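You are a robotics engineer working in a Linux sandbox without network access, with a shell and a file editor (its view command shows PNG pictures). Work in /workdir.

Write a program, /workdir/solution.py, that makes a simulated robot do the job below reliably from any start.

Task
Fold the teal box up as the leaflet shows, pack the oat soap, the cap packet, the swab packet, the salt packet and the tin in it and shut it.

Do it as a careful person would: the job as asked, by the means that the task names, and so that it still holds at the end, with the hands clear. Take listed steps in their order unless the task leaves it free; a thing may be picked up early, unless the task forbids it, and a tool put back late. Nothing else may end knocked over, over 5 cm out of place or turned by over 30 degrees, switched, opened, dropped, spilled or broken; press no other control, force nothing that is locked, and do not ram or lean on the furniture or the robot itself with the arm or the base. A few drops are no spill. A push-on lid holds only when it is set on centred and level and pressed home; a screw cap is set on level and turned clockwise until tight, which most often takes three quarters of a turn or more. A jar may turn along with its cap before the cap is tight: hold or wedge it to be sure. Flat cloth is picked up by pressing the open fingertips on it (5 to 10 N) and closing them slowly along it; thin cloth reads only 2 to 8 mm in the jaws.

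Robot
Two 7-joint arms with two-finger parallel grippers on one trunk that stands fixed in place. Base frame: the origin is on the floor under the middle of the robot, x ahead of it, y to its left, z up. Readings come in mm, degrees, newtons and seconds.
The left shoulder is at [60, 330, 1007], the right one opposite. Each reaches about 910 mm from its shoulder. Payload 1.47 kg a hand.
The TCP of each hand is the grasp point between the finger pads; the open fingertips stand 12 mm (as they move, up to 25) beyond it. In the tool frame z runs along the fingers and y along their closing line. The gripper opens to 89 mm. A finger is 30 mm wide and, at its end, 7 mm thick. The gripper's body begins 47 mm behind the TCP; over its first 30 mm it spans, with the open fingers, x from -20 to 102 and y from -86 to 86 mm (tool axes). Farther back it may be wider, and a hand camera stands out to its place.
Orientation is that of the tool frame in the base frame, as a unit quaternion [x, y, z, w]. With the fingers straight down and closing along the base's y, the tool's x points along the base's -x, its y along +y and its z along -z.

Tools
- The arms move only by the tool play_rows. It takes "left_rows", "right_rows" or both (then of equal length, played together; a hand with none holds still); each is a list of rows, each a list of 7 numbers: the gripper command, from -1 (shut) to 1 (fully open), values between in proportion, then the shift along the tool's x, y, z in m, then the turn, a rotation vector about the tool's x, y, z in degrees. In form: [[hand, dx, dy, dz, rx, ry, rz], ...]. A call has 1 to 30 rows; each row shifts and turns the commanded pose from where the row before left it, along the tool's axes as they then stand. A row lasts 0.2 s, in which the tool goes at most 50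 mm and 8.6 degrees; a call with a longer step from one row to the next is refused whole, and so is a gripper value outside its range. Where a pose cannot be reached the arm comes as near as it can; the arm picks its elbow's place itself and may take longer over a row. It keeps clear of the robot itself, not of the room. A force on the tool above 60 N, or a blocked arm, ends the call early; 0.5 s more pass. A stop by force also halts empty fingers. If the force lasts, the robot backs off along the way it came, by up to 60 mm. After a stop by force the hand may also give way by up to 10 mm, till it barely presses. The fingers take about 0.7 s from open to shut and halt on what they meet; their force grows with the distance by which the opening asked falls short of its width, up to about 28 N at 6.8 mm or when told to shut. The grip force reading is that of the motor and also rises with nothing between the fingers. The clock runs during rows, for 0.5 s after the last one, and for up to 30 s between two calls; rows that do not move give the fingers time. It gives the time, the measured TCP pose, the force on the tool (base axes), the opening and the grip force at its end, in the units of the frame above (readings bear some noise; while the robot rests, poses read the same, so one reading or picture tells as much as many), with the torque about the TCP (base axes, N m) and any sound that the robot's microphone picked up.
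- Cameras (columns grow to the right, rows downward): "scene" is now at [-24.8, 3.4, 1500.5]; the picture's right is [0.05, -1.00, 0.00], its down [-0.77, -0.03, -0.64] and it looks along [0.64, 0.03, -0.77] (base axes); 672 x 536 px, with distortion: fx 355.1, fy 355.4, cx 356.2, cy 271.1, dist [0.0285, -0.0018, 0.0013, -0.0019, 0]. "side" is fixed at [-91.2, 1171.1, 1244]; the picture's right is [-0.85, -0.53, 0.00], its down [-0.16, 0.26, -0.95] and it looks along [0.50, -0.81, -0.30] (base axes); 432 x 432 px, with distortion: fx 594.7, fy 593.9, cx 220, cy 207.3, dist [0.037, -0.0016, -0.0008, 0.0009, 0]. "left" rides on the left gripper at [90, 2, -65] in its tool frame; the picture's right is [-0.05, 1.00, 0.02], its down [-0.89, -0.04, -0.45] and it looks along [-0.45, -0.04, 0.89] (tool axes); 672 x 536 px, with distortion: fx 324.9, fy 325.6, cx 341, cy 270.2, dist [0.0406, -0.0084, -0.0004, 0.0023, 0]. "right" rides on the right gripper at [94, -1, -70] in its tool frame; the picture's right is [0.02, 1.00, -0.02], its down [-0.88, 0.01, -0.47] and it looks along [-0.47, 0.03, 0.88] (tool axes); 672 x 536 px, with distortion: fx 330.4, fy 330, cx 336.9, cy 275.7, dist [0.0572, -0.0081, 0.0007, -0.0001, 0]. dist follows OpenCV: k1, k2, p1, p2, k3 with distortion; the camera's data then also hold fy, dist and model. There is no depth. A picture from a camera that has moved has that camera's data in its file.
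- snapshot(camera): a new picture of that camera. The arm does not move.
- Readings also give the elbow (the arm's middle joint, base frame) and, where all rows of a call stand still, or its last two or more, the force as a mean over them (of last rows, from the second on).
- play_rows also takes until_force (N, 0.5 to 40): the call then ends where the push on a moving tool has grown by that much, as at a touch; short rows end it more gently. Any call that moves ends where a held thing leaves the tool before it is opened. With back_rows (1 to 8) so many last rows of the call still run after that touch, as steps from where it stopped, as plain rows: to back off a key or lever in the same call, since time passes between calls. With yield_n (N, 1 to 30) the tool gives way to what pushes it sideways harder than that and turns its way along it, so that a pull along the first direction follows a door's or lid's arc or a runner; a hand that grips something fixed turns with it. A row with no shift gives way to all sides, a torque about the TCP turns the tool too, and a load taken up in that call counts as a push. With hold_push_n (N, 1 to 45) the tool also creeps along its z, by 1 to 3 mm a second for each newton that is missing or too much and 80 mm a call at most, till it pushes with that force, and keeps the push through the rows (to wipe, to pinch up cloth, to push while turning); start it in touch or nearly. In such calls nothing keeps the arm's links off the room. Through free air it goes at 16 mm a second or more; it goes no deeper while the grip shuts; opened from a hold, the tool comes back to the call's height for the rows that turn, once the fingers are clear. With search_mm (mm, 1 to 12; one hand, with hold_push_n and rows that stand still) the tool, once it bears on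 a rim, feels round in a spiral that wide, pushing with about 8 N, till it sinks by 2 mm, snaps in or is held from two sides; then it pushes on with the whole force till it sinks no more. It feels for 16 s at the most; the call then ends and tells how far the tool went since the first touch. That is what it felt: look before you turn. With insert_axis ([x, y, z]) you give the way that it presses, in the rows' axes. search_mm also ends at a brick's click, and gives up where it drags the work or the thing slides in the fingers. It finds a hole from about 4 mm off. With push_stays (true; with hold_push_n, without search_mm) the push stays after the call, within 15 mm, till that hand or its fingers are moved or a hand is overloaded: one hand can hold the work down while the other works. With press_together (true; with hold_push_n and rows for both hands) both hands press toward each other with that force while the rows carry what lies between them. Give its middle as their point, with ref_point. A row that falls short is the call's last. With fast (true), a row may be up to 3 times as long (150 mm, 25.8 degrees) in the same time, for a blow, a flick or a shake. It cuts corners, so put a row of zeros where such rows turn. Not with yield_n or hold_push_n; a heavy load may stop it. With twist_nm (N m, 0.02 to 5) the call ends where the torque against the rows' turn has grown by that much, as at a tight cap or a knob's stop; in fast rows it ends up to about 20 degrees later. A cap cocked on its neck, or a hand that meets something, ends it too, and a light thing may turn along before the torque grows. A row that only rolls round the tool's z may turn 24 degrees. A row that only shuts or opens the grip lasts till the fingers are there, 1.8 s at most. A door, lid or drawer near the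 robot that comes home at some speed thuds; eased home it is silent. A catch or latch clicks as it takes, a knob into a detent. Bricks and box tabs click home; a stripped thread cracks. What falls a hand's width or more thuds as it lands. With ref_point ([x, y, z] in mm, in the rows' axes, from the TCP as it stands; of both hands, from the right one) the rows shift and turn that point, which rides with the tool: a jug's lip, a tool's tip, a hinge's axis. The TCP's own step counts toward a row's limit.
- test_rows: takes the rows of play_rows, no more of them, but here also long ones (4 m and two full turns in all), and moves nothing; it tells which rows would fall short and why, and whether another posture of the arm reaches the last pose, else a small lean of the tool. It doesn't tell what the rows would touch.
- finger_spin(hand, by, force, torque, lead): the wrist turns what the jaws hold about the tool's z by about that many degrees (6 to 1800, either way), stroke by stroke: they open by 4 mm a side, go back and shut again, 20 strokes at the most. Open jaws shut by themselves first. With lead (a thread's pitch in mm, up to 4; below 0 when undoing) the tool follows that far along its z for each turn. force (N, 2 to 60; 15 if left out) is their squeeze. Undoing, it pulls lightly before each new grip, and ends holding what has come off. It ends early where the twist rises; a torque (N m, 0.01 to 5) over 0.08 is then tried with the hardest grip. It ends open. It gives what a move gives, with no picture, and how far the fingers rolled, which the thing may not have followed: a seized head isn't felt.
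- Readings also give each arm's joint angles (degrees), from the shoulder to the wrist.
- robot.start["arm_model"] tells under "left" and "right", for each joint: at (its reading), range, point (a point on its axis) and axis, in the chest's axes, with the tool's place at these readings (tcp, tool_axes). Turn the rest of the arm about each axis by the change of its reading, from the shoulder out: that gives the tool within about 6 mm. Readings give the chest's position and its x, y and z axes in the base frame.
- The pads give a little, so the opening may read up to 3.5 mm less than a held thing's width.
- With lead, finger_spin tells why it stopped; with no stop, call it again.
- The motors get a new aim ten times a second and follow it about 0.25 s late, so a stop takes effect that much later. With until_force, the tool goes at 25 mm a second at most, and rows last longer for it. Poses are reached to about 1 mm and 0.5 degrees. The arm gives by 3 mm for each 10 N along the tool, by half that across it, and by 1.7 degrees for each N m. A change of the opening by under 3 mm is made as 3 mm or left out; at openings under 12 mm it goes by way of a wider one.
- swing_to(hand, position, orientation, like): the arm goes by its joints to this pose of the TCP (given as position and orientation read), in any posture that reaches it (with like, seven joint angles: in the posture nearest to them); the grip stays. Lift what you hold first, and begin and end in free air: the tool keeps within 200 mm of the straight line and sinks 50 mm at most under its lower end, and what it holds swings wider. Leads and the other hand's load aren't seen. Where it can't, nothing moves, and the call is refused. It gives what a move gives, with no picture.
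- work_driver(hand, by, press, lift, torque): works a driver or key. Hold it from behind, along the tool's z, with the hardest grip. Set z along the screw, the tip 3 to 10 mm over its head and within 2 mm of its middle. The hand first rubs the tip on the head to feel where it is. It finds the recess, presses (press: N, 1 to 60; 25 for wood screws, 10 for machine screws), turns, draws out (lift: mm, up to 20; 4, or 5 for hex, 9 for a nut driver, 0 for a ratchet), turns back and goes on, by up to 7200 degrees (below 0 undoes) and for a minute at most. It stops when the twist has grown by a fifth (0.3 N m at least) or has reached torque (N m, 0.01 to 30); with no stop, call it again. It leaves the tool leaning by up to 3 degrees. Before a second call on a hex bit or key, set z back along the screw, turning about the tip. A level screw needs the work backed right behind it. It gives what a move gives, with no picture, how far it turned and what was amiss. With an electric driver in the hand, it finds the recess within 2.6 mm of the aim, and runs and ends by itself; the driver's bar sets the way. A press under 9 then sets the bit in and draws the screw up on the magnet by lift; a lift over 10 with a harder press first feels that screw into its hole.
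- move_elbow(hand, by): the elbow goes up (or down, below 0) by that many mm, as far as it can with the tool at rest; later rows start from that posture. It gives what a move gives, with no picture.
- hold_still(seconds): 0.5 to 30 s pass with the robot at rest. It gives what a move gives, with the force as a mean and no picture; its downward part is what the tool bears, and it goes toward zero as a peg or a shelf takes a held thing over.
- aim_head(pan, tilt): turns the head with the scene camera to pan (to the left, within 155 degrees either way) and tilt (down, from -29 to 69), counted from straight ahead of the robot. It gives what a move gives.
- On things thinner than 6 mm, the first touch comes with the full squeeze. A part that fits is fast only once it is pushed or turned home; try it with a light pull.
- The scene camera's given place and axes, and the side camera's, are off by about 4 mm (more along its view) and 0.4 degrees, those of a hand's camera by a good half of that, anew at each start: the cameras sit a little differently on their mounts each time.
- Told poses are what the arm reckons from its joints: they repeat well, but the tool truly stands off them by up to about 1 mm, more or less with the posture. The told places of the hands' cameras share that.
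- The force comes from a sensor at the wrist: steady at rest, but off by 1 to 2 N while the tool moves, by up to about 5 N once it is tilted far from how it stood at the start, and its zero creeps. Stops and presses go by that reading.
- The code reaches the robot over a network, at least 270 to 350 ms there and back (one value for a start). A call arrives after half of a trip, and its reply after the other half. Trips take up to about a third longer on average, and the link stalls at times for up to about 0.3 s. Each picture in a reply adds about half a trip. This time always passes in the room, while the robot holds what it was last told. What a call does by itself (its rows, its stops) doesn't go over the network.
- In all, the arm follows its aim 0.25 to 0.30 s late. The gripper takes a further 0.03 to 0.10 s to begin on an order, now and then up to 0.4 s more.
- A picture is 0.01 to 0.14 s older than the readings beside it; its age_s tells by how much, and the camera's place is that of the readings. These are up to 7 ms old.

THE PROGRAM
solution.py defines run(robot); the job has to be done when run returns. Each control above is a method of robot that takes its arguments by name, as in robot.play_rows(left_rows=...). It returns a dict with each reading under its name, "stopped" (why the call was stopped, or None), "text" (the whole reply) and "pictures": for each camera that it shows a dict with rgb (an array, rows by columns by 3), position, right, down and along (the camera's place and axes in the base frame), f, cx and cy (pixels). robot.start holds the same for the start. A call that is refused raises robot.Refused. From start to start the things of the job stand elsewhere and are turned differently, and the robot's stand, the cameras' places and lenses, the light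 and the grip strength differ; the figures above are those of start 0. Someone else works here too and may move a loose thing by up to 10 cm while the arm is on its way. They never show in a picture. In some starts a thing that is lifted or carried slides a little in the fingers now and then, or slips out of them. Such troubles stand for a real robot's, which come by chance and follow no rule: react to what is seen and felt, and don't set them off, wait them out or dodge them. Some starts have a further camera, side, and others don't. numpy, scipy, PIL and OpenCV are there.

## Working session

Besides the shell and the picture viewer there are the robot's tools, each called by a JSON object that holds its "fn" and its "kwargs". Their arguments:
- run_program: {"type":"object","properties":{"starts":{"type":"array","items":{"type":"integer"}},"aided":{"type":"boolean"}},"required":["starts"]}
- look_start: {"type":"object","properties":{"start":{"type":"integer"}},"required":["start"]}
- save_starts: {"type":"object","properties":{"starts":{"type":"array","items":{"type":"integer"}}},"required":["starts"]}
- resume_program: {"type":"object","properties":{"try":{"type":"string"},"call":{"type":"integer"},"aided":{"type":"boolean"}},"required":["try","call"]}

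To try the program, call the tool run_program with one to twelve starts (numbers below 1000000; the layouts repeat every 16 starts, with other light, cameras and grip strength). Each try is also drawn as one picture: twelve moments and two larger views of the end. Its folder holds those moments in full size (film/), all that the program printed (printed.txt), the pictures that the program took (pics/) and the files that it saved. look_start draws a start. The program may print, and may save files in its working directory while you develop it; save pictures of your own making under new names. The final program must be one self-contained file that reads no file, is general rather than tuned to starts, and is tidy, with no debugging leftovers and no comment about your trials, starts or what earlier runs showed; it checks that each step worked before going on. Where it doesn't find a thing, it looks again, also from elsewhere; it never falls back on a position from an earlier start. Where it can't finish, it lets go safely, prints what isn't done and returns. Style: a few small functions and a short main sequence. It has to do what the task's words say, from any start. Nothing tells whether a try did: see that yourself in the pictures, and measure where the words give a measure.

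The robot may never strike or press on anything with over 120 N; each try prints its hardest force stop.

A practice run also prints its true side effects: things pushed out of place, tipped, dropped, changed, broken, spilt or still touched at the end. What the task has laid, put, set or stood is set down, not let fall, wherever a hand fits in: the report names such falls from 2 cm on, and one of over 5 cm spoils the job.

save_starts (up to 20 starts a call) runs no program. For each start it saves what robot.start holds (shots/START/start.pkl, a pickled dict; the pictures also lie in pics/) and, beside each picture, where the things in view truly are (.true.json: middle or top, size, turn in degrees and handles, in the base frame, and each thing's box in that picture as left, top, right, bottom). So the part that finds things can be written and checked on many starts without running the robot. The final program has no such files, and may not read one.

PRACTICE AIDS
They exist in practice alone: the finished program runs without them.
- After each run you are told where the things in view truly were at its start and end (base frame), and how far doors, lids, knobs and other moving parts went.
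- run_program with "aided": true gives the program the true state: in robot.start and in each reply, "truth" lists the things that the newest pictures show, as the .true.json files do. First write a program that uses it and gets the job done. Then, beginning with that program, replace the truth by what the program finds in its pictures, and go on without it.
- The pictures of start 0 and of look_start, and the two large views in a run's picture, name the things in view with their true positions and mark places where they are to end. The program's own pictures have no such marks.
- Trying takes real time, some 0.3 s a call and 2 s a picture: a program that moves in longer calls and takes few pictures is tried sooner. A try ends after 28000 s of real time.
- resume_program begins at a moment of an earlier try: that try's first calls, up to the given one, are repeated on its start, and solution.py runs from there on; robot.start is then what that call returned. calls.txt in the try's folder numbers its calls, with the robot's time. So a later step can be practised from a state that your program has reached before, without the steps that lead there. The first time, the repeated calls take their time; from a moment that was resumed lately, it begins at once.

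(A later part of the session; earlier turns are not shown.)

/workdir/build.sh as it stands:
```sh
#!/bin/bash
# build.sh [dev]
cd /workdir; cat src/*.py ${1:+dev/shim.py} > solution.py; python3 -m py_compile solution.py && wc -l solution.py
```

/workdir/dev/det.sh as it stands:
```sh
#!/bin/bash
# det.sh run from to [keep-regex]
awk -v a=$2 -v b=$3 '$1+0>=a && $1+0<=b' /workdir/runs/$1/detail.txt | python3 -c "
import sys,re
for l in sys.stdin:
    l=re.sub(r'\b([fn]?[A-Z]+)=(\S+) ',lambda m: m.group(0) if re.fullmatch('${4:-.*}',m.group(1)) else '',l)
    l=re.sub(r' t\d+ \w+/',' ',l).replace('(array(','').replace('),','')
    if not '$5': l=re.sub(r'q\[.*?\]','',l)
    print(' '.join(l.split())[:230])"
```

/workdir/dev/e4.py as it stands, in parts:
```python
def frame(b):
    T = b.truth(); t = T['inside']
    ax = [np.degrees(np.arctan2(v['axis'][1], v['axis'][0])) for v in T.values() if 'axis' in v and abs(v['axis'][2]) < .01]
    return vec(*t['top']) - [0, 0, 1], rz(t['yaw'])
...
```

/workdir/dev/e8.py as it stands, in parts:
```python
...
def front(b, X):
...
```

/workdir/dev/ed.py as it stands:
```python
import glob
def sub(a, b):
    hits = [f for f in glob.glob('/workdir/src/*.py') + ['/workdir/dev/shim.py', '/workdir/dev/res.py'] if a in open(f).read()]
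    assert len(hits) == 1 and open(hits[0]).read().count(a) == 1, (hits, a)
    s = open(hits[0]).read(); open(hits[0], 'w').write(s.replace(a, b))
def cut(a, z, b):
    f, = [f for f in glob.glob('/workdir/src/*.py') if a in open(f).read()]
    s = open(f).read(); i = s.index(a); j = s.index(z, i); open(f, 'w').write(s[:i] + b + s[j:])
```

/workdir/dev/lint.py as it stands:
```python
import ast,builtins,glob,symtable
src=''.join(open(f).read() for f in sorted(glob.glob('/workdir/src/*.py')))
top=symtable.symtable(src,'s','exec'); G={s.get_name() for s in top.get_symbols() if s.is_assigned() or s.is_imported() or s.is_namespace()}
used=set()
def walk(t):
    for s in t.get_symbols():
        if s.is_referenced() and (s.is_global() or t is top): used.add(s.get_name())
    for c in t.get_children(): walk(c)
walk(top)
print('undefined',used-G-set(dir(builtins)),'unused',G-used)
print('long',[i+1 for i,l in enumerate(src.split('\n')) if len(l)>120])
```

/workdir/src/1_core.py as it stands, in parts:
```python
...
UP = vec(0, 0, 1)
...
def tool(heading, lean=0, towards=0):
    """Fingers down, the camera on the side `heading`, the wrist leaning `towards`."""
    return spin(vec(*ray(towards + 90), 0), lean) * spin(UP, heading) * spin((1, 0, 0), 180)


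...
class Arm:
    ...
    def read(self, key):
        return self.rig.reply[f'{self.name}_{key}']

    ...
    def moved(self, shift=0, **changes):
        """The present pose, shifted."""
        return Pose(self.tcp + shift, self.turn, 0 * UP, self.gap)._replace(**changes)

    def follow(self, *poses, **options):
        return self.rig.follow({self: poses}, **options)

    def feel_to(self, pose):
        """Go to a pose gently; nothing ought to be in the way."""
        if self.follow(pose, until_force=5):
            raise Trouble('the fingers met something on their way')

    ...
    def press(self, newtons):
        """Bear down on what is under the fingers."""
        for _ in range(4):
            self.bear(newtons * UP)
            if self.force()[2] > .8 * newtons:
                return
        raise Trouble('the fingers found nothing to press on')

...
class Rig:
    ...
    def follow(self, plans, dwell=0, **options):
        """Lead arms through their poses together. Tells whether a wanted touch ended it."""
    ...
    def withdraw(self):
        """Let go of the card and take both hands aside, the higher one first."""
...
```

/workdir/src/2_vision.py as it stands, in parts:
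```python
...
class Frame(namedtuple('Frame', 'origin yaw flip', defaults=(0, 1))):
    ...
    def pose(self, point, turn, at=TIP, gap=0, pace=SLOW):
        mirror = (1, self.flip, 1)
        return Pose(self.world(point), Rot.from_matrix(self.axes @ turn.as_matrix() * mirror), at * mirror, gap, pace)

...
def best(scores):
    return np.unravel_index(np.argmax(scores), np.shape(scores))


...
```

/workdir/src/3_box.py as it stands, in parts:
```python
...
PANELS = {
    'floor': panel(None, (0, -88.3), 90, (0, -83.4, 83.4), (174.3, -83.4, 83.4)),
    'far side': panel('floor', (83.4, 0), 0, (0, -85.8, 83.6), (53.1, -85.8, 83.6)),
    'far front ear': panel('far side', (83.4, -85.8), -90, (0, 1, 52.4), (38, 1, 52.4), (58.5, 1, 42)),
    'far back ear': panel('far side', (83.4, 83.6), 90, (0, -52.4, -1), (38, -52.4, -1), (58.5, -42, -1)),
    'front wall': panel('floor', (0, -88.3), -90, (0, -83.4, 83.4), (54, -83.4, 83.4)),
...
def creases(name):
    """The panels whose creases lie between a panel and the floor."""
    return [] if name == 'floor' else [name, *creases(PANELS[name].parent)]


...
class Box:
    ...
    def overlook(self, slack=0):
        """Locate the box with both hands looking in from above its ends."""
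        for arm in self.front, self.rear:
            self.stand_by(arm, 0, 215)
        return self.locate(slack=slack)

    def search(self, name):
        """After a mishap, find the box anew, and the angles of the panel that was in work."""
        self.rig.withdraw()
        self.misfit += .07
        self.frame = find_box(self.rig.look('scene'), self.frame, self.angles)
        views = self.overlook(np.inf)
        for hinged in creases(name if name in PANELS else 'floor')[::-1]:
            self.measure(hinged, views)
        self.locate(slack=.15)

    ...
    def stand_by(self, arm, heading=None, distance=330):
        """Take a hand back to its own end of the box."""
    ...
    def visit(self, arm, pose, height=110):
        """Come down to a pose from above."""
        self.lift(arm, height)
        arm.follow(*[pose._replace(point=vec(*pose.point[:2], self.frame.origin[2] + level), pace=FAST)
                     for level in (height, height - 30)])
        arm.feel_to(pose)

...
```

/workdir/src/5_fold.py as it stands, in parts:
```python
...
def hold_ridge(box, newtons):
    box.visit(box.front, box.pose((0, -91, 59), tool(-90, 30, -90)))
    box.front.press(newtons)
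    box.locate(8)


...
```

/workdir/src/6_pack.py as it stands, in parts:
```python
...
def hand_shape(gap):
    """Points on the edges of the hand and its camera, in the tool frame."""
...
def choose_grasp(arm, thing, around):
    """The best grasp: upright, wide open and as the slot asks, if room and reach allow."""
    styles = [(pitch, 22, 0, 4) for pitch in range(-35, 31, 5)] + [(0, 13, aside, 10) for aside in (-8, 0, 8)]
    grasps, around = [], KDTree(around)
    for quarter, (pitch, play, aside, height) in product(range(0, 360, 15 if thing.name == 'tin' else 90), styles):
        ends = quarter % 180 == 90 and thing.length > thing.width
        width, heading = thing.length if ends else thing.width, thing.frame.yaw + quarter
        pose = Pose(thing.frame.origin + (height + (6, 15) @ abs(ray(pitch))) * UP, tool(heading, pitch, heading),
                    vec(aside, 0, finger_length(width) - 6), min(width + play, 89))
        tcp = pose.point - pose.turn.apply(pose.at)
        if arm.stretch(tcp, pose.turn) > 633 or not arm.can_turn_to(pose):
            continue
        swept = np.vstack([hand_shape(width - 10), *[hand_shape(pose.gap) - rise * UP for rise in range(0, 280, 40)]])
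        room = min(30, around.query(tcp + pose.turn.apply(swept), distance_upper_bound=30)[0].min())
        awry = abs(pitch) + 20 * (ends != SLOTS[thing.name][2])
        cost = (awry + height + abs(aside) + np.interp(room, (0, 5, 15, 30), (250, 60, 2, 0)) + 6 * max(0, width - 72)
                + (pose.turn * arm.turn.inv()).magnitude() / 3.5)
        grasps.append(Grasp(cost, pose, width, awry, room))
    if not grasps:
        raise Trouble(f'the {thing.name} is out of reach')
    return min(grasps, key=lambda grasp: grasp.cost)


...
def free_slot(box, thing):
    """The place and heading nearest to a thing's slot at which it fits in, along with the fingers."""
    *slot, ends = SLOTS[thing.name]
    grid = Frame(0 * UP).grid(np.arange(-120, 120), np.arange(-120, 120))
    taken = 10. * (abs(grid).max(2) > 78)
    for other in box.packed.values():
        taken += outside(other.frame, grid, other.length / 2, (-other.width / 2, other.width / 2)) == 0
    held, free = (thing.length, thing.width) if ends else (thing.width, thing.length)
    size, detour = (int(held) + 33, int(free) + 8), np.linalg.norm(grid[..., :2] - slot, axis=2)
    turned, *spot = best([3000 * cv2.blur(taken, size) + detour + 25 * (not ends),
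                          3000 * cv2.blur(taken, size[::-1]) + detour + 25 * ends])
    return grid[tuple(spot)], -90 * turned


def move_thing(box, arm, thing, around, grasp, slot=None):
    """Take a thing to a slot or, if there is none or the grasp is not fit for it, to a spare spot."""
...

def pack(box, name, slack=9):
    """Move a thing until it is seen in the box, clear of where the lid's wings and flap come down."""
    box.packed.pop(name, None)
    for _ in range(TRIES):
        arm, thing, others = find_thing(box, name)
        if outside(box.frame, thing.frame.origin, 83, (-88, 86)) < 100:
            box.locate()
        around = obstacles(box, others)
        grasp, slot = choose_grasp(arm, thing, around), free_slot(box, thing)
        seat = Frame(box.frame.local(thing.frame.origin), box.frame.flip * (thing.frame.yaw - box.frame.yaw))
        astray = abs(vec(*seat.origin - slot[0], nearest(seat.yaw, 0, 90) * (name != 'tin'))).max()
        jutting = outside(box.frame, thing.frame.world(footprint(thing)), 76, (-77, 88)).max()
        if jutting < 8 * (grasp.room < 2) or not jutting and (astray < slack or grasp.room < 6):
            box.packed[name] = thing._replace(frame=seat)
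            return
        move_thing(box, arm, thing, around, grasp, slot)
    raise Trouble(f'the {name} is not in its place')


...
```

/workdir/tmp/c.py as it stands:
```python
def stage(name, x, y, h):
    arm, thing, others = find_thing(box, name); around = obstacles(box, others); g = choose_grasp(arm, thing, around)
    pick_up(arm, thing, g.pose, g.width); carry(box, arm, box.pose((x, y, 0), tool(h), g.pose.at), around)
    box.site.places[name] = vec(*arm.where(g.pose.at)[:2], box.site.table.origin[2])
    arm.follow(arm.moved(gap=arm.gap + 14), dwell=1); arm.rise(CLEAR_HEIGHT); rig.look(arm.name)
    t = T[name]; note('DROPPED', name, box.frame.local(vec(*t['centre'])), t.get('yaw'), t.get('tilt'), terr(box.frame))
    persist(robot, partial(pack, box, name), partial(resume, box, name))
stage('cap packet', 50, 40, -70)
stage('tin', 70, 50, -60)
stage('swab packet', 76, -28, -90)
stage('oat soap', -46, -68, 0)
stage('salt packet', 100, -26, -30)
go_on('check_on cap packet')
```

```bash
cd /workdir && head -12 runs/072_start202/log.txt | cut -c1-150; dev/det.sh 072_start202 505 522 'BW|fBE'| grep -v settle | cut -c1-120
```

```text
[492 t1061] found cap packet 0.93 [-0.2 -1.3 -8.5] [ 139.8 -389.9   -0.8] -33
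[501 t1086] DROPPED cap packet [55.5 29.9  9.7] 177.0 0 (array([-0.6,  0. , -0.3]), 0.0, 0)
[501 t1086] ===== pack cap packet
[505 t1093] found cap packet 0.97 [  1.1   0.1 -10.5] [56.6 30.1 -0.8] 3
[508 t1093] locate 0.0 756 [-1.3 -1.2] -0.5 err [ 0.7  1.3 -0.3] 0.5 0
[508 t1093] grasp awry 50 0 room 8.3 [ 0.   0.  16.2] 72
[508 t1093] slot [ 119. -120.    0.] 0
[522 t1133] found cap packet 0.98 [  0.2   1.1 -10.5] [ 118.4 -120.3   -0.8] 1
[525 t1133] locate 1.19 39 [-24.2 -27.8] 3.0 err [ 165.8 -160.2   -0.3] 86.5 0
[525 t1133] PRINT A step went wrong: the box is not as expected. | fS=90 fBE=90 WT=87 BW=30 fW=95 FL=51 nBE=89 nW=95 ['pack', 'locate']
[530 t1146] PRINT A step went wrong: it found no way there; nothing moved. | fBE=90 BW=30 fW=95 FL=51 nS=90 nBE=89 nW=95 ['resume', 'search', 'overloo
[535 t1157] PRINT A step went wrong: it found no way there; nothing moved. | fBE=90 BW=30 fW=95 FL=51 nS=90 nBE=89 nW=95 ['resume', 'search', 'overloo
509 pick_up R [56.9 31.7 60.7] F[-1.5 -0.8 -0.5] g73 fBE=90 BW=32 [ 0.7, 1.3, -0.3] 0.5, 0)
511 feel_to R [56.9 31.6 1. ] F[-1.4 -0.9 -0.3] g73 fBE=90 BW=32 [ 0.7, 1.3, -0.3] 0.5, 0)
512 pick_up R [57.4 31.6 1.8] F[-2. -1.2 2.1] g51 fBE=90 BW=31 [ 1.2, -3.7, -0.3] 3.5, 0)
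513 carry R [56.8 31.7 31. ] F[-1.3 -0.9 -1.2] g51 fBE=90 BW=31 [ 0.2, -3.8, 28.7] 3.5, 0)
514 carry R [ 118.4 -120.3 69.9] F[-1.3 -0.7 -0.9] g51 fBE=90 BW=30 [ 149.9, -180. , 67.7] 89.5, 0)
515 set_down R [ 117.6 -120.1 1.9] F[-1.5 -0.9 -0.6] g51 fBE=90 BW=30 [ 149.8, -179.1, -0.3] 89.5, 0)
516 set_down R [ 117.6 -120.1 1.9] F[-1.5 -0.9 -0.5] g60 fBE=90 BW=30 [ 149.8, -179.1, -0.3] 89.5, 0)
517 set_down R [ 116.9 -120.7 61.9] F[-1.5 -0.9 -0.8] g60 fBE=90 BW=30 [ 149.8, -179.1, -0.3] 89.5, 0)
518 rise R [ 117.7 -121.1 255.1] F[-1.5 -1. -0.2] g60 fBE=90 BW=30 [ 149.8, -179.1, -0.3] 89.5, 0)
521 look_down_at R [ 79. -130.3 276.3] F[-1.6 -0.7 -0.6] g88 fBE=90 BW=30 [ 149.8, -179.1, -0.3] 89.5, 0)
```

```bash
cd /workdir; python3 - <<'E'
exec(open('/workdir/dev/ed.py').read())
sub('''    turned, *spot = best([3000 * cv2.blur(taken, size) + detour + 25 * (not ends),
                          3000 * cv2.blur(taken, size[::-1]) + detour + 25 * ends])''','''    turned, *spot = best([25 * ends - detour - 3000 * cv2.blur(taken, size),
                          25 * (not ends) - detour - 3000 * cv2.blur(taken, size[::-1])])''')
sub('''        swept = np.vstack([hand_shape(width - 10), *[hand_shape(pose.gap) - rise * UP for rise in range(0, 280, 40)]])
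''','''        swept = np.vstack([hand_shape(pose.gap) - rise * UP for rise in range(0, 280, 40)]
                          + [hand_shape(width - 8), hand_shape(width - 26)])    # no wall may come between the jaws
''')
sub('''            self.stand_by(arm, 0, 215)
''','''            with suppress(self.rig.robot.Refused):
                self.stand_by(arm, 0, 215)
''')
E
python3 dev/res.py 071_start202 485 tmp/c.py
```

```text
1392 solution.py
```

{"fn": "resume_program", "kwargs": {"try": "071_start202", "call": 485, "aided": true}}

```text
start 202: the program ran to its end; ended at 1285 s after 157 calls; force stops 0; side effects: guest cap was dropped, not set down; cap packet was let fall 5 cm into its place; picture: runs/073_start202/film.png
truly, at the start (base frame, mm): teal box middle [622.0, -184.0, 745.0], turned 43.0 degrees; oat soap middle [512.0, -521.0, 754.0], turned 0.0 degrees; teal box inside top [621.0, -183.0, 746.0], turned 43.0 degrees; cap packet middle [481.0, -383.0, 753.0], turned -131.0 degrees; swab packet middle [717.0, 244.0, 754.0], turned -178.0 degrees; salt packet middle [537.0, -452.0, 755.0], turned -37.0 degrees; tin middle [617.0, 216.0, 754.0], turned 167.0 degrees; teal box lid flap middle [397.0, 59.0, 745.0], turned to -0.0 degrees (shut 90.0, open 0.0); teal box right lid wing middle [541.0, 53.0, 745.0], turned to 0.0 degrees (shut 90.0, open 0.0); teal box lid middle [469.0, -19.0, 745.0], turned to -0.0 degrees (shut 90.0, open 0.0); teal box left side middle [541.0, -259.0, 745.0], turned to -0.0 degrees (shut 90.0, open 0.0); teal box left lid wing middle [392.0, -85.0, 745.0], turned to 0.0 degrees (shut 90.0, open 0.0); teal box left back ear middle [464.0, -175.0, 745.0], turned to 0.0 degrees (shut 90.0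, open 0.0); teal box back wall middle [544.0, -100.0, 745.0], turned to -0.0 degrees (shut 90.0, open 0.0); teal box right back ear middle [626.0, -26.0, 745.0], turned to 0.0 degrees (shut 90.0, open 0.0); teal box left front ear middle [619.0, -342.0, 745.0], turned to -0.0 degrees (shut 90.0, open 0.0)
truly, at the end (base frame, mm): teal box middle [557.0, -116.0, 745.0], turned -2.0 degrees; oat soap middle [512.0, -521.0, 754.0], turned 0.0 degrees; teal box inside top [557.0, -115.0, 746.0], turned -2.0 degrees; cap packet middle [608.0, -76.0, 755.0], turned -160.0 degrees; swab packet middle [745.0, 405.0, 754.0], turned -177.0 degrees; salt packet middle [575.0, -640.0, 755.0], turned -36.0 degrees; tin middle [627.0, 349.0, 754.0], turned 166.0 degrees; teal box right back ear middle [614.0, -31.0, 772.0], turned to 85.0 degrees (shut 90.0, open 0.0); teal box right side middle [640.0, -119.0, 772.0], turned to 90.1 degrees (shut 90.0, open 0.0); teal box wall top middle [554.0, -201.0, 799.0], turned to 87.2 degrees (shut 90.0, open 0.0); teal box left back ear middle [505.0, -29.0, 772.0], turned to 88.9 degrees (shut 90.0, open 0.0); teal box right lid wing middle [641.0, 95.0, 812.0], turned to 95.0 degrees (shut 90.0, open 0.0); teal box inner wall middle [554.0, -198.0, 773.0], turned to 92.0 degrees (shut 90.0, open 0.0); teal box back wall middle [560.0, -4.0, 755.0], turned to 20.7 degrees (shut 90.0, open 0.0); teal box front wall middle [554.0, -204.0, 772.0], turned to 89.5 degrees (shut 90.0, open 0.0); teal box left side middle [473.0, -114.0, 772.0], turned to 90.5 degrees (shut 90.0, open 0.0)
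truly, parts that move: teal box lid flap turns from 90 (shut) to 0 (open) degrees: -0 at the start, -0 to 51 on the way, 50.9 at the end; teal box right lid wing turns from 90 (shut) to 0 (open) degrees: 0 at the start, 0 to 95.1 on the way, 95 at the end; teal box lid turns from 90 (shut) to 0 (open) degrees: -0 at the start, -2.3 to -0 on the way, -2.3 at the end; teal box left side turns from 90 (shut) to 0 (open) degrees: -0 at the start, -0 to 90.5 on the way, 90.5 at the end; teal box left lid wing turns from 90 (shut) to 0 (open) degrees: 0 at the start, 0 to 94.8 on the way, 94.8 at the end; teal box left back ear turns from 90 (shut) to 0 (open) degrees: 0 at the start, 0 to 89.2 on the way, 88.9 at the end; teal box back wall turns from 90 (shut) to 0 (open) degrees: -0 at the start, -0 to 31.7 on the way, 20.7 at the end; teal box right back ear turns from 90 (shut) to 0 (open) degrees: 0 at the start, 0 to 89.7 on the way, 85 at the end
A step went wrong: the fingers met something on their way.
A step went wrong: the box is not as expected.
A step went wrong: the fingers met something on their way.
A step went wrong: the fingers met something on their way.
A step went wrong: the fingers met something on their way.
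```

```bash
cd /workdir && grep -v locate runs/073_start202/log.txt | cut -c1-170 | head -60
```

```text
[492 t1061] found cap packet 0.92 [ 1.9 -0.4 -8.5] [ 141.7 -388.8   -0.8] -33
[501 t1086] DROPPED cap packet [49.3 40.3  9.7] -164.0 0 (array([-0.6,  0. , -0.3]), 0.0, 0)
[501 t1086] ===== pack cap packet
[505 t1092] found cap packet 0.97 [  0.8  -0.2 -10.5] [50.2 40.2 -0.8] -69
[508 t1092] grasp awry 50 5 room 5.4 [ 0.   0.  16.2] 72
[508 t1092] slot [-35.  50.   0.] -90
[514 t1108] PRINT A step went wrong: the fingers met something on their way. | fS=90 fFE=90 fBE=86 FW=90 WT=87 IW=92 BW=30 fW=95 nS=90 nBE=89 nW=95 ['pack', 'move_thing',
[562 t1164] found cap packet 0.98 [  0.6  -0.5 -10.5] [49.7 41.7 -0.8] -69
[565 t1164] grasp awry 50 5 room 5.5 [ 0.   0.  16.2] 72
[565 t1164] slot [-35.  50.   0.] -90
[571 t1181] PRINT A step went wrong: the fingers met something on their way. | fS=90 fFE=90 fBE=85 FW=90 WT=87 IW=92 BW=22 fW=95 nS=90 nBE=89 ['pack', 'move_thing', 'move
[597 t1216] found cap packet 0.97 [  0.9  -0.4 -10.5] [50.6 41.8 -0.8] -66
[600 t1216] grasp awry 50 5 room 5.1 [ 0.   0.  16.2] 72
[600 t1216] slot [-35.  50.   0.] -90
[606 t1234] PRINT A step went wrong: the fingers met something on their way. | fS=90 fFE=90 fBE=85 FW=90 WT=87 IW=92 BW=22 fW=95 nS=90 nBE=89 ['pack', 'move_thing', 'move
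[632 t1268] found cap packet 0.98 [  0.7   0.2 -10.5] [49.9 42.5 -0.8] -68
[635 t1268] grasp awry 50 5 room 5.7 [ 0.   0.  16.2] 72
[635 t1268] slot [-35.  50.   0.] -90
[641 t1284] PRINT A step went wrong: the fingers met something on their way. | fS=90 fFE=90 fBE=85 FW=90 WT=87 IW=92 BW=21 fW=95 nS=90 nBE=89 ['pack', 'move_thing', 'move
[641 t1284] Traceback (most recent call last):
  File "solution.py", line 1412, in run
    stage('cap packet', 50, 40, -70)
    ~~~~~^^^^^^^^^^^^^^^^^^^^^^^^^^^
  File "solution.py", line 1411, in stage
    persist(robot, partial(pack, box, name), partial(resume, box, name))
    ~~~~~~~^^^^^^^^^^^^^^^^^^^^^^^^^^^^^^^^^^^^^^^^^^^^^^^^^^^^^^^^^^^^^
  File "solution.py", line 1385, in persist
    return _persist(robot, step, recover)
  File "solution.py", line 1302, in persist
    raise Trouble(f'{TRIES} tries failed')
<run_path>.Trouble: 5 tries failed
 fS=90 fFE=90 fBE=85 FW=90 WT=87 IW=92 BW=21 fW=95 nS=90 nBE=89
[642 t1284] END fS=90 fFE=90 fBE=85 FW=90 WT=87 IW=92 BW=21 fW=95 nS=90 nBE=89
```

```bash
cd /workdir && dev/det.sh 073_start202 509 513 'BW|fBE' | cut -c1-120; sed -n '/^\[514/,/^\[562/p' runs/073_start202/log.txt | cut -c1-120; python3 - <<'E'
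exec(open('/workdir/dev/ed.py').read())
sub('''def pack(box, name, slack=9):''','''def nudge(box, seat):
    """Press on a thing that lies against a wall of the box, and slide it inward."""
    arm, inward = box.rear, np.clip(-seat.origin / 2, -16, 16) * (1, 1, 0)
    box.stand_by(box.front)
    box.stand_by(arm)
    hold_ridge(box, 15)
    box.visit(arm, box.pose(np.clip(seat.origin, -62, 62) + 62 * UP, tool(0)))
    arm.follow(arm.moved(-55 * UP), until_force=2)
    arm.press(5)
    arm.follow(arm.moved(box.frame.axes @ inward, pace=3))
    box.rig.withdraw()


def pack(box, name, slack=9):''')
sub('''        if jutting < 8 * (grasp.room < 2) or not jutting and (astray < slack or grasp.room < 6):
            box.packed[name] = thing._replace(frame=seat)
            return
        move_thing(box, arm, thing, around, grasp, slot)
''','''        cramped = grasp.room < 6 and abs(seat.origin).max() < 83
        if not jutting and (astray < slack or cramped):
            box.packed[name] = thing._replace(frame=seat)
            return
        if cramped:
            nudge(box, seat)
        else:
            move_thing(box, arm, thing, around, grasp, slot)
''')
E
python3 dev/res.py 071_start202 485 tmp/c.py
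```

```text
509 pick_up R [46.9 40.3 61.8] F[-1.5 -0.8 -0.4] g72 fBE=90 BW=32 [ 1.1, 1.1, -0.3] 0.5, 0)
511 feel_to R [48.5 42.4 44. ] F[-1.3 -1. 0.3] g72 fBE=86 BW=30 [1.1, 1.1, 1.7] 0.5, 1)
512 set_down R [48.8 41.4 43.9] F[-1.4 -0.8 -0.4] g81 fBE=86 BW=30 [ 1.1, 1.1, -0.3] 0.5, 0)
513 set_down R [ 48.9 41.6 104.1] F[-1.5 -0.7 -0.7] g81 fBE=86 BW=30 [ 1.1, 1.1, -0.3] 0.5, 0)
[514 t1108] PRINT A step went wrong: the fingers met something on their way. | fS=90 fFE=90 fBE=86 FW=90 WT=87 IW=92 BW=
[524 t1120] locate 0.3 727 [ 6.8 -1.8] 0.2 err [-0.7  1.7 -0.3] 0.3 0
[527 t1120] locate 0.3 685 [0. 0.] 0.0 err [-0.7  1.7 -0.3] 0.3 0
[534 t1128] locate 0.29 682 [-0.3  0.1] -0.1 err [-0.4  1.6 -0.3] 0.4 0
[534 t1128] PRINT A step went wrong: the box is not as expected. | fS=90 FW=90 WT=87 IW=92 fW=95 FL=51 nS=90 nW=95 ['res
[546 t1146] locate 0.31 728 [ 6.7 -1.7] -0.0 err [-0.5  1.6 -0.3] 0.3 0
[549 t1146] locate 0.31 738 [-0.1 -0. ] 0.0 err [-0.4  1.6 -0.3] 0.3 0
[556 t1155] locate 0.29 720 [0.2 0.1] -0.1 err [-0.6  1.5 -0.3] 0.3 0
[562 t1164] found cap packet 0.98 [  0.6  -0.5 -10.5] [49.7 41.7 -0.8] -69
1409 solution.py
```

{"fn": "resume_program", "kwargs": {"try": "071_start202", "call": 485, "aided": true}}

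```text
start 202: the program ran to its end; ended at 1553 s after 264 calls; force stops 0; side effects: guest soap was dropped, not set down; guest buds was dropped, not set down; guest balm was dropped, not set down; oat soap was let fall 7 cm into its place; swab packet was let fall 7 cm into its place; tin was let fall 7 cm into its place; picture: runs/074_start202/film.png
truly, at the start (base frame, mm): teal box middle [622.0, -184.0, 745.0], turned 43.0 degrees; oat soap middle [512.0, -521.0, 754.0], turned 0.0 degrees; teal box inside top [621.0, -183.0, 746.0], turned 43.0 degrees; cap packet middle [481.0, -383.0, 753.0], turned -131.0 degrees; swab packet middle [717.0, 244.0, 754.0], turned -178.0 degrees; salt packet middle [537.0, -452.0, 755.0], turned -37.0 degrees; tin middle [617.0, 216.0, 754.0], turned 167.0 degrees; teal box lid flap middle [397.0, 59.0, 745.0], turned to -0.0 degrees (shut 90.0, open 0.0); teal box right lid wing middle [541.0, 53.0, 745.0], turned to 0.0 degrees (shut 90.0, open 0.0); teal box lid middle [469.0, -19.0, 745.0], turned to -0.0 degrees (shut 90.0, open 0.0); teal box left side middle [541.0, -259.0, 745.0], turned to -0.0 degrees (shut 90.0, open 0.0); teal box left lid wing middle [392.0, -85.0, 745.0], turned to 0.0 degrees (shut 90.0, open 0.0); teal box left back ear middle [464.0, -175.0, 745.0], turned to 0.0 degrees (shut 90.0, open 0.0); teal box back wall middle [544.0, -100.0, 745.0], turned to -0.0 degrees (shut 90.0, open 0.0); teal box right back ear middle [626.0, -26.0, 745.0], turned to 0.0 degrees (shut 90.0, open 0.0); teal box left front ear middle [619.0, -342.0, 745.0], turned to -0.0 degrees (shut 90.0, open 0.0)
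truly, at the end (base frame, mm): teal box middle [549.0, -120.0, 745.0], turned -6.0 degrees; oat soap middle [497.0, -124.0, 756.0], turned -96.0 degrees; cap packet middle [518.0, -63.0, 755.0], turned 84.0 degrees; salt packet middle [552.0, -147.0, 765.0], turned -96.0 degrees; teal box wall top middle [540.0, -205.0, 799.0], turned to 87.3 degrees (shut 90.0, open 0.0); teal box lid flap middle [540.0, -199.0, 774.0], turned to 87.1 degrees (shut 90.0, open 0.0); teal box front wall middle [539.0, -207.0, 772.0], turned to 89.5 degrees (shut 90.0, open 0.0); teal box inner wall middle [540.0, -202.0, 773.0], turned to 91.9 degrees (shut 90.0, open 0.0); teal box lid middle [550.0, -115.0, 798.0], turned to 92.8 degrees (shut 90.0, open 0.0); teal box left lid wing middle [471.0, -110.0, 777.0], turned to 94.5 degrees (shut 90.0, open 0.0); teal box right lid wing middle [627.0, -127.0, 777.0], turned to 94.7 degrees (shut 90.0, open 0.0); teal box left side middle [466.0, -111.0, 772.0], turned to 90.5 degrees (shut 90.0, open 0.0); teal box right side middle [632.0, -129.0, 772.0], turned to 89.3 degrees (shut 90.0, open 0.0); teal box back wall middle [559.0, -33.0, 772.0], turned to 87.8 degrees (shut 90.0, open 0.0); teal box left back ear middle [504.0, -30.0, 772.0], turned to 89.5 degrees (shut 90.0, open 0.0); teal box right back ear middle [613.0, -42.0, 772.0], turned to 89.6 degrees (shut 90.0, open 0.0)
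truly, parts that move: teal box lid flap turns from 90 (shut) to 0 (open) degrees: -0 at the start, -0 to 99.4 on the way, 87.1 at the end; teal box right lid wing turns from 90 (shut) to 0 (open) degrees: 0 at the start, 0 to 95.1 on the way, 94.7 at the end; teal box lid turns from 90 (shut) to 0 (open) degrees: -0 at the start, -1.1 to 92.8 on the way, 92.8 at the end; teal box left side turns from 90 (shut) to 0 (open) degrees: -0 at the start, -0 to 90.5 on the way, 90.5 at the end; teal box left lid wing turns from 90 (shut) to 0 (open) degrees: 0 at the start, 0 to 94.8 on the way, 94.5 at the end; teal box left back ear turns from 90 (shut) to 0 (open) degrees: 0 at the start, 0 to 90 on the way, 89.5 at the end; teal box back wall turns from 90 (shut) to 0 (open) degrees: -0 at the start, -0 to 90.4 on the way, 87.8 at the end; teal box right back ear turns from 90 (shut) to 0 (open) degrees: 0 at the start, 0 to 90 on the way, 89.6 at the end
```

```bash
cd /workdir && grep -v locate runs/074_start202/log.txt | cut -c1-130 | head -70
```

```text
[492 t1061] found cap packet 0.93 [ 1.9 -0.4 -8.5] [ 141.7 -388.8   -0.8] -33
[501 t1086] DROPPED cap packet [49.3 40.3  9.7] -165.0 0 (array([-0.6,  0. , -0.3]), 0.0, 0)
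[501 t1086] ===== pack cap packet
[505 t1092] found cap packet 0.97 [  1.1   0.4 -10.5] [50.4 40.8 -0.8] -69
[540 t1156] found cap packet 0.98 [  0.4   0.3 -10.5] [38.5 35.1 -0.8] -69
[543 t1156] grasp awry 50 0 room 7.3 [ 8.   0.  16.2] 63
[543 t1156] slot [-35.  50.   0.] -90
[557 t1190] found cap packet 0.98 [ -0.2  -0.2 -10.5] [-36.5  53.4  -0.8] 1
[566 t1204] found tin 0.97 [ 1.  -0.6 -9.5] [ 23.2 473.6  -0.8] -80
[576 t1232] DROPPED tin [30.5 51.  10.7] 70.0 180 (array([ 1.5,  0.3, -0.3]), 1.0, 0)
[576 t1232] ===== pack tin
[582 t1242] found tin 0.92 [ -0.5  -0.  -11.5] [30.  50.9 -0.8] -50
[591 t1256] found swab packet 0.95 [ 2.2 -0.4 -9.5] [145.4 541.6  -0.8] 9
[601 t1283] DROPPED swab packet [ 45.2 -26.4  10.7] 84.0 180 (array([ 2.3,  0.6, -0.3]), -0.1, 0)
[601 t1283] ===== pack swab packet
[607 t1294] found swab packet 0.95 [  1.   -2.  -11.5] [ 46.4 -28.2  -0.8] 90
[614 t1304] found oat soap 0.88 [ 2.2 -0.4 -9.5] [   8.9 -403.    -0.8] 6
[623 t1326] DROPPED oat soap [-48.6  -9.4  10.7] -96.0 180 (array([ 2.7,  1.1, -0.3]), -0.2, 0)
[623 t1326] ===== pack oat soap
[631 t1337] found oat soap 0.95 [ -1.5  -0.1 -11.5] [-50.   -9.7  -0.8] 90
[638 t1347] found salt packet 0.81 [  0.2  -0.7 -10.5] [  88.3 -514.4   -0.8] -29
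[648 t1376] DROPPED salt packet [148.3 -56.6   9.7] -102.0 180 (array([ 1.7,  0.9, -0.3]), 0.7, 0)
[648 t1376] ===== pack salt packet
[656 t1386] found salt packet 0.74 [  0.4  -0.2 -10.5] [148.7 -56.8  -0.8] 85
[659 t1386] slot [  7. -26.   0.] 0
[673 t1417] found salt packet 0.76 [  0.2  -0.8 -20.5] [  4.9 -27.   -0.8] 90
[676 t1417] ===== check_on cap packet
[680 t1427] found cap packet 0.98 [ -0.1   0.7 -10.5] [-35.9  54.4  -0.8] 1
[683 t1427] ===== check_on tin
[687 t1436] found tin 0.9 [ -1.   -0.9 -11.5] [29.5 50.  -0.8] -20
[690 t1436] ===== check_on swab packet
[694 t1444] found swab packet 0.96 [  1.2   0.  -11.5] [ 45.6 -25.2  -0.8] 91
[697 t1444] ===== check_on oat soap
[701 t1453] found oat soap 0.96 [ -0.6  -1.2 -11.5] [-49.7 -11.3  -0.8] 91
[704 t1453] ===== check_on salt packet
[708 t1462] found salt packet 0.77 [  0.2  -0.8 -20.5] [  8.3 -27.4  -0.8] 91
[711 t1462] ===== look_over box
[718 t1474] ===== shut lid
[748 t1550] measure lid 93.0 | fS=89 fFE=90 fBE=90 FW=90 WT=87 IW=92 BW=88 LID=93 fW=95 FL=87 nS=90 nFE=90 nBE=90 nW=94
[749 t1550] END fS=89 fFE=90 fBE=90 FW=90 WT=87 IW=92 BW=88 LID=93 fW=95 FL=87 nS=90 nFE=90 nBE=90 nW=94
```

```bash
cd /workdir && python3 - <<'E'
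exec(open('/workdir/dev/ed.py').read())
sub("creases(name if name in PANELS else 'floor')","creases(name if name in PANELS else 'back wall')")
sub('''    box.visit(box.front, box.pose((0, -91, 59), tool(-90, 30, -90)))
''','''    box.visit(box.front, box.pose((0, -135, 72), tool(-90, 30, -90)))
    box.front.feel_to(box.pose((0, -91, 60), tool(-90, 30, -90)))
''')
E
cat > tmp/c.py <<'E'
rig.withdraw()
E
python3 dev/res.py 071_start198 481 tmp/c.py
```

```text
1410 solution.py
```

{"fn": "resume_program", "kwargs": {"try": "071_start198", "call": 481, "aided": true}}

```text
start 198: the program ran to its end; ended at 1050 s after 4 calls; force stops 0; side effects: none; picture: runs/075_start198/film.png
truly, at the start (base frame, mm): teal box middle [436.0, 95.0, 739.0], turned 148.0 degrees; oat soap middle [443.0, 344.0, 748.0], turned 109.0 degrees; teal box inside top [435.0, 94.0, 740.0], turned 148.0 degrees; cap packet middle [556.0, 359.0, 747.0], turned -136.0 degrees; swab packet middle [576.0, -490.0, 747.0], turned 170.0 degrees; salt packet middle [702.0, -255.0, 748.0], turned 19.0 degrees; tin middle [408.0, -312.0, 748.0], turned 176.0 degrees; teal box front wall middle [496.0, 192.0, 739.0], turned to -0.0 degrees (shut 90.0, open 0.0); teal box right front ear middle [402.0, 250.0, 739.0], turned to -0.0 degrees (shut 90.0, open 0.0); teal box wall top middle [511.0, 217.0, 739.0], turned to -0.0 degrees (shut 90.0, open 0.0); teal box inner wall middle [527.0, 242.0, 739.0], turned to -0.0 degrees (shut 90.0, open 0.0); teal box left lid wing middle [402.0, -153.0, 739.0], turned to 0.0 degrees (shut 90.0, open 0.0); teal box right side middle [342.0, 153.0, 739.0], turned to -0.0 degrees (shut 90.0, open 0.0); teal box left front ear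 middle [590.0, 134.0, 739.0], turned to -0.0 degrees (shut 90.0, open 0.0); teal box lid middle [318.0, -96.0, 739.0], turned to -0.0 degrees (shut 90.0, open 0.0); teal box lid flap middle [262.0, -186.0, 739.0], turned to 0.0 degrees (shut 90.0, open 0.0)
truly, at the end (base frame, mm): teal box middle [397.0, 125.0, 739.0], turned 178.0 degrees; oat soap middle [407.0, 444.0, 748.0], turned 108.0 degrees; teal box inside top [397.0, 124.0, 740.0], turned 178.0 degrees; cap packet middle [375.0, 78.0, 749.0], turned -91.0 degrees; swab packet middle [576.0, -490.0, 747.0], turned 170.0 degrees; salt packet middle [702.0, -255.0, 748.0], turned 19.0 degrees; tin middle [427.0, -366.0, 748.0], turned 176.0 degrees
truly, parts that move: teal box front wall turns from 90 (shut) to 0 (open) degrees: -0 at the start, -0 to 90.7 on the way, 89.5 at the end; teal box right front ear turns from 90 (shut) to 0 (open) degrees: -0 at the start, -52.7 to 153.5 on the way, 89.6 at the end; teal box wall top turns from 90 (shut) to 0 (open) degrees: -0 at the start, -0.3 to 99.4 on the way, 88.1 at the end; teal box inner wall turns from 90 (shut) to 0 (open) degrees: -0 at the start, -0 to 105.8 on the way, 91.1 at the end; teal box left lid wing turns from 90 (shut) to 0 (open) degrees: 0 at the start, 0 to 164.2 on the way, 96.2 at the end; teal box right side turns from 90 (shut) to 0 (open) degrees: -0 at the start, -0 to 155.8 on the way, 91.1 at the end; teal box left front ear turns from 90 (shut) to 0 (open) degrees: -0 at the start, -47.8 to 151.9 on the way, 89.6 at the end; teal box lid turns from 90 (shut) to 0 (open) degrees: -0 at the start, -3 to 9.9 on the way, -0.9 at the end
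```

```bash
cd /workdir && ./build.sh dev && wc -l src/*.py solution.py && python3 dev/lint.py; ls dev
```

```text
1410 solution.py
   252 src/1_core.py
   148 src/2_vision.py
   181 src/3_box.py
   101 src/4_table.py
   304 src/5_fold.py
   252 src/6_pack.py
    98 src/7_main.py
  1410 solution.py
  2746 total
undefined set() unused {'run', 'mirrored'}
long [114, 188, 796, 797, 1284]
back053.py
close055.py
close056.py
crease_pinned.py
det.sh
e1.py
e2.py
e3.py
e4.py
e5.py
e6.py
e7.py
e8.py
e9.py
ed.py
hic.sh
last.sh
latch042.py
lib0.py
lib1.py
lint.py
meas.py
mont.py
off.py
res.py
roll_iwfirst.py
shim.py
simcarry.py
survey.py
vis.py
x1.py
x2.py
```

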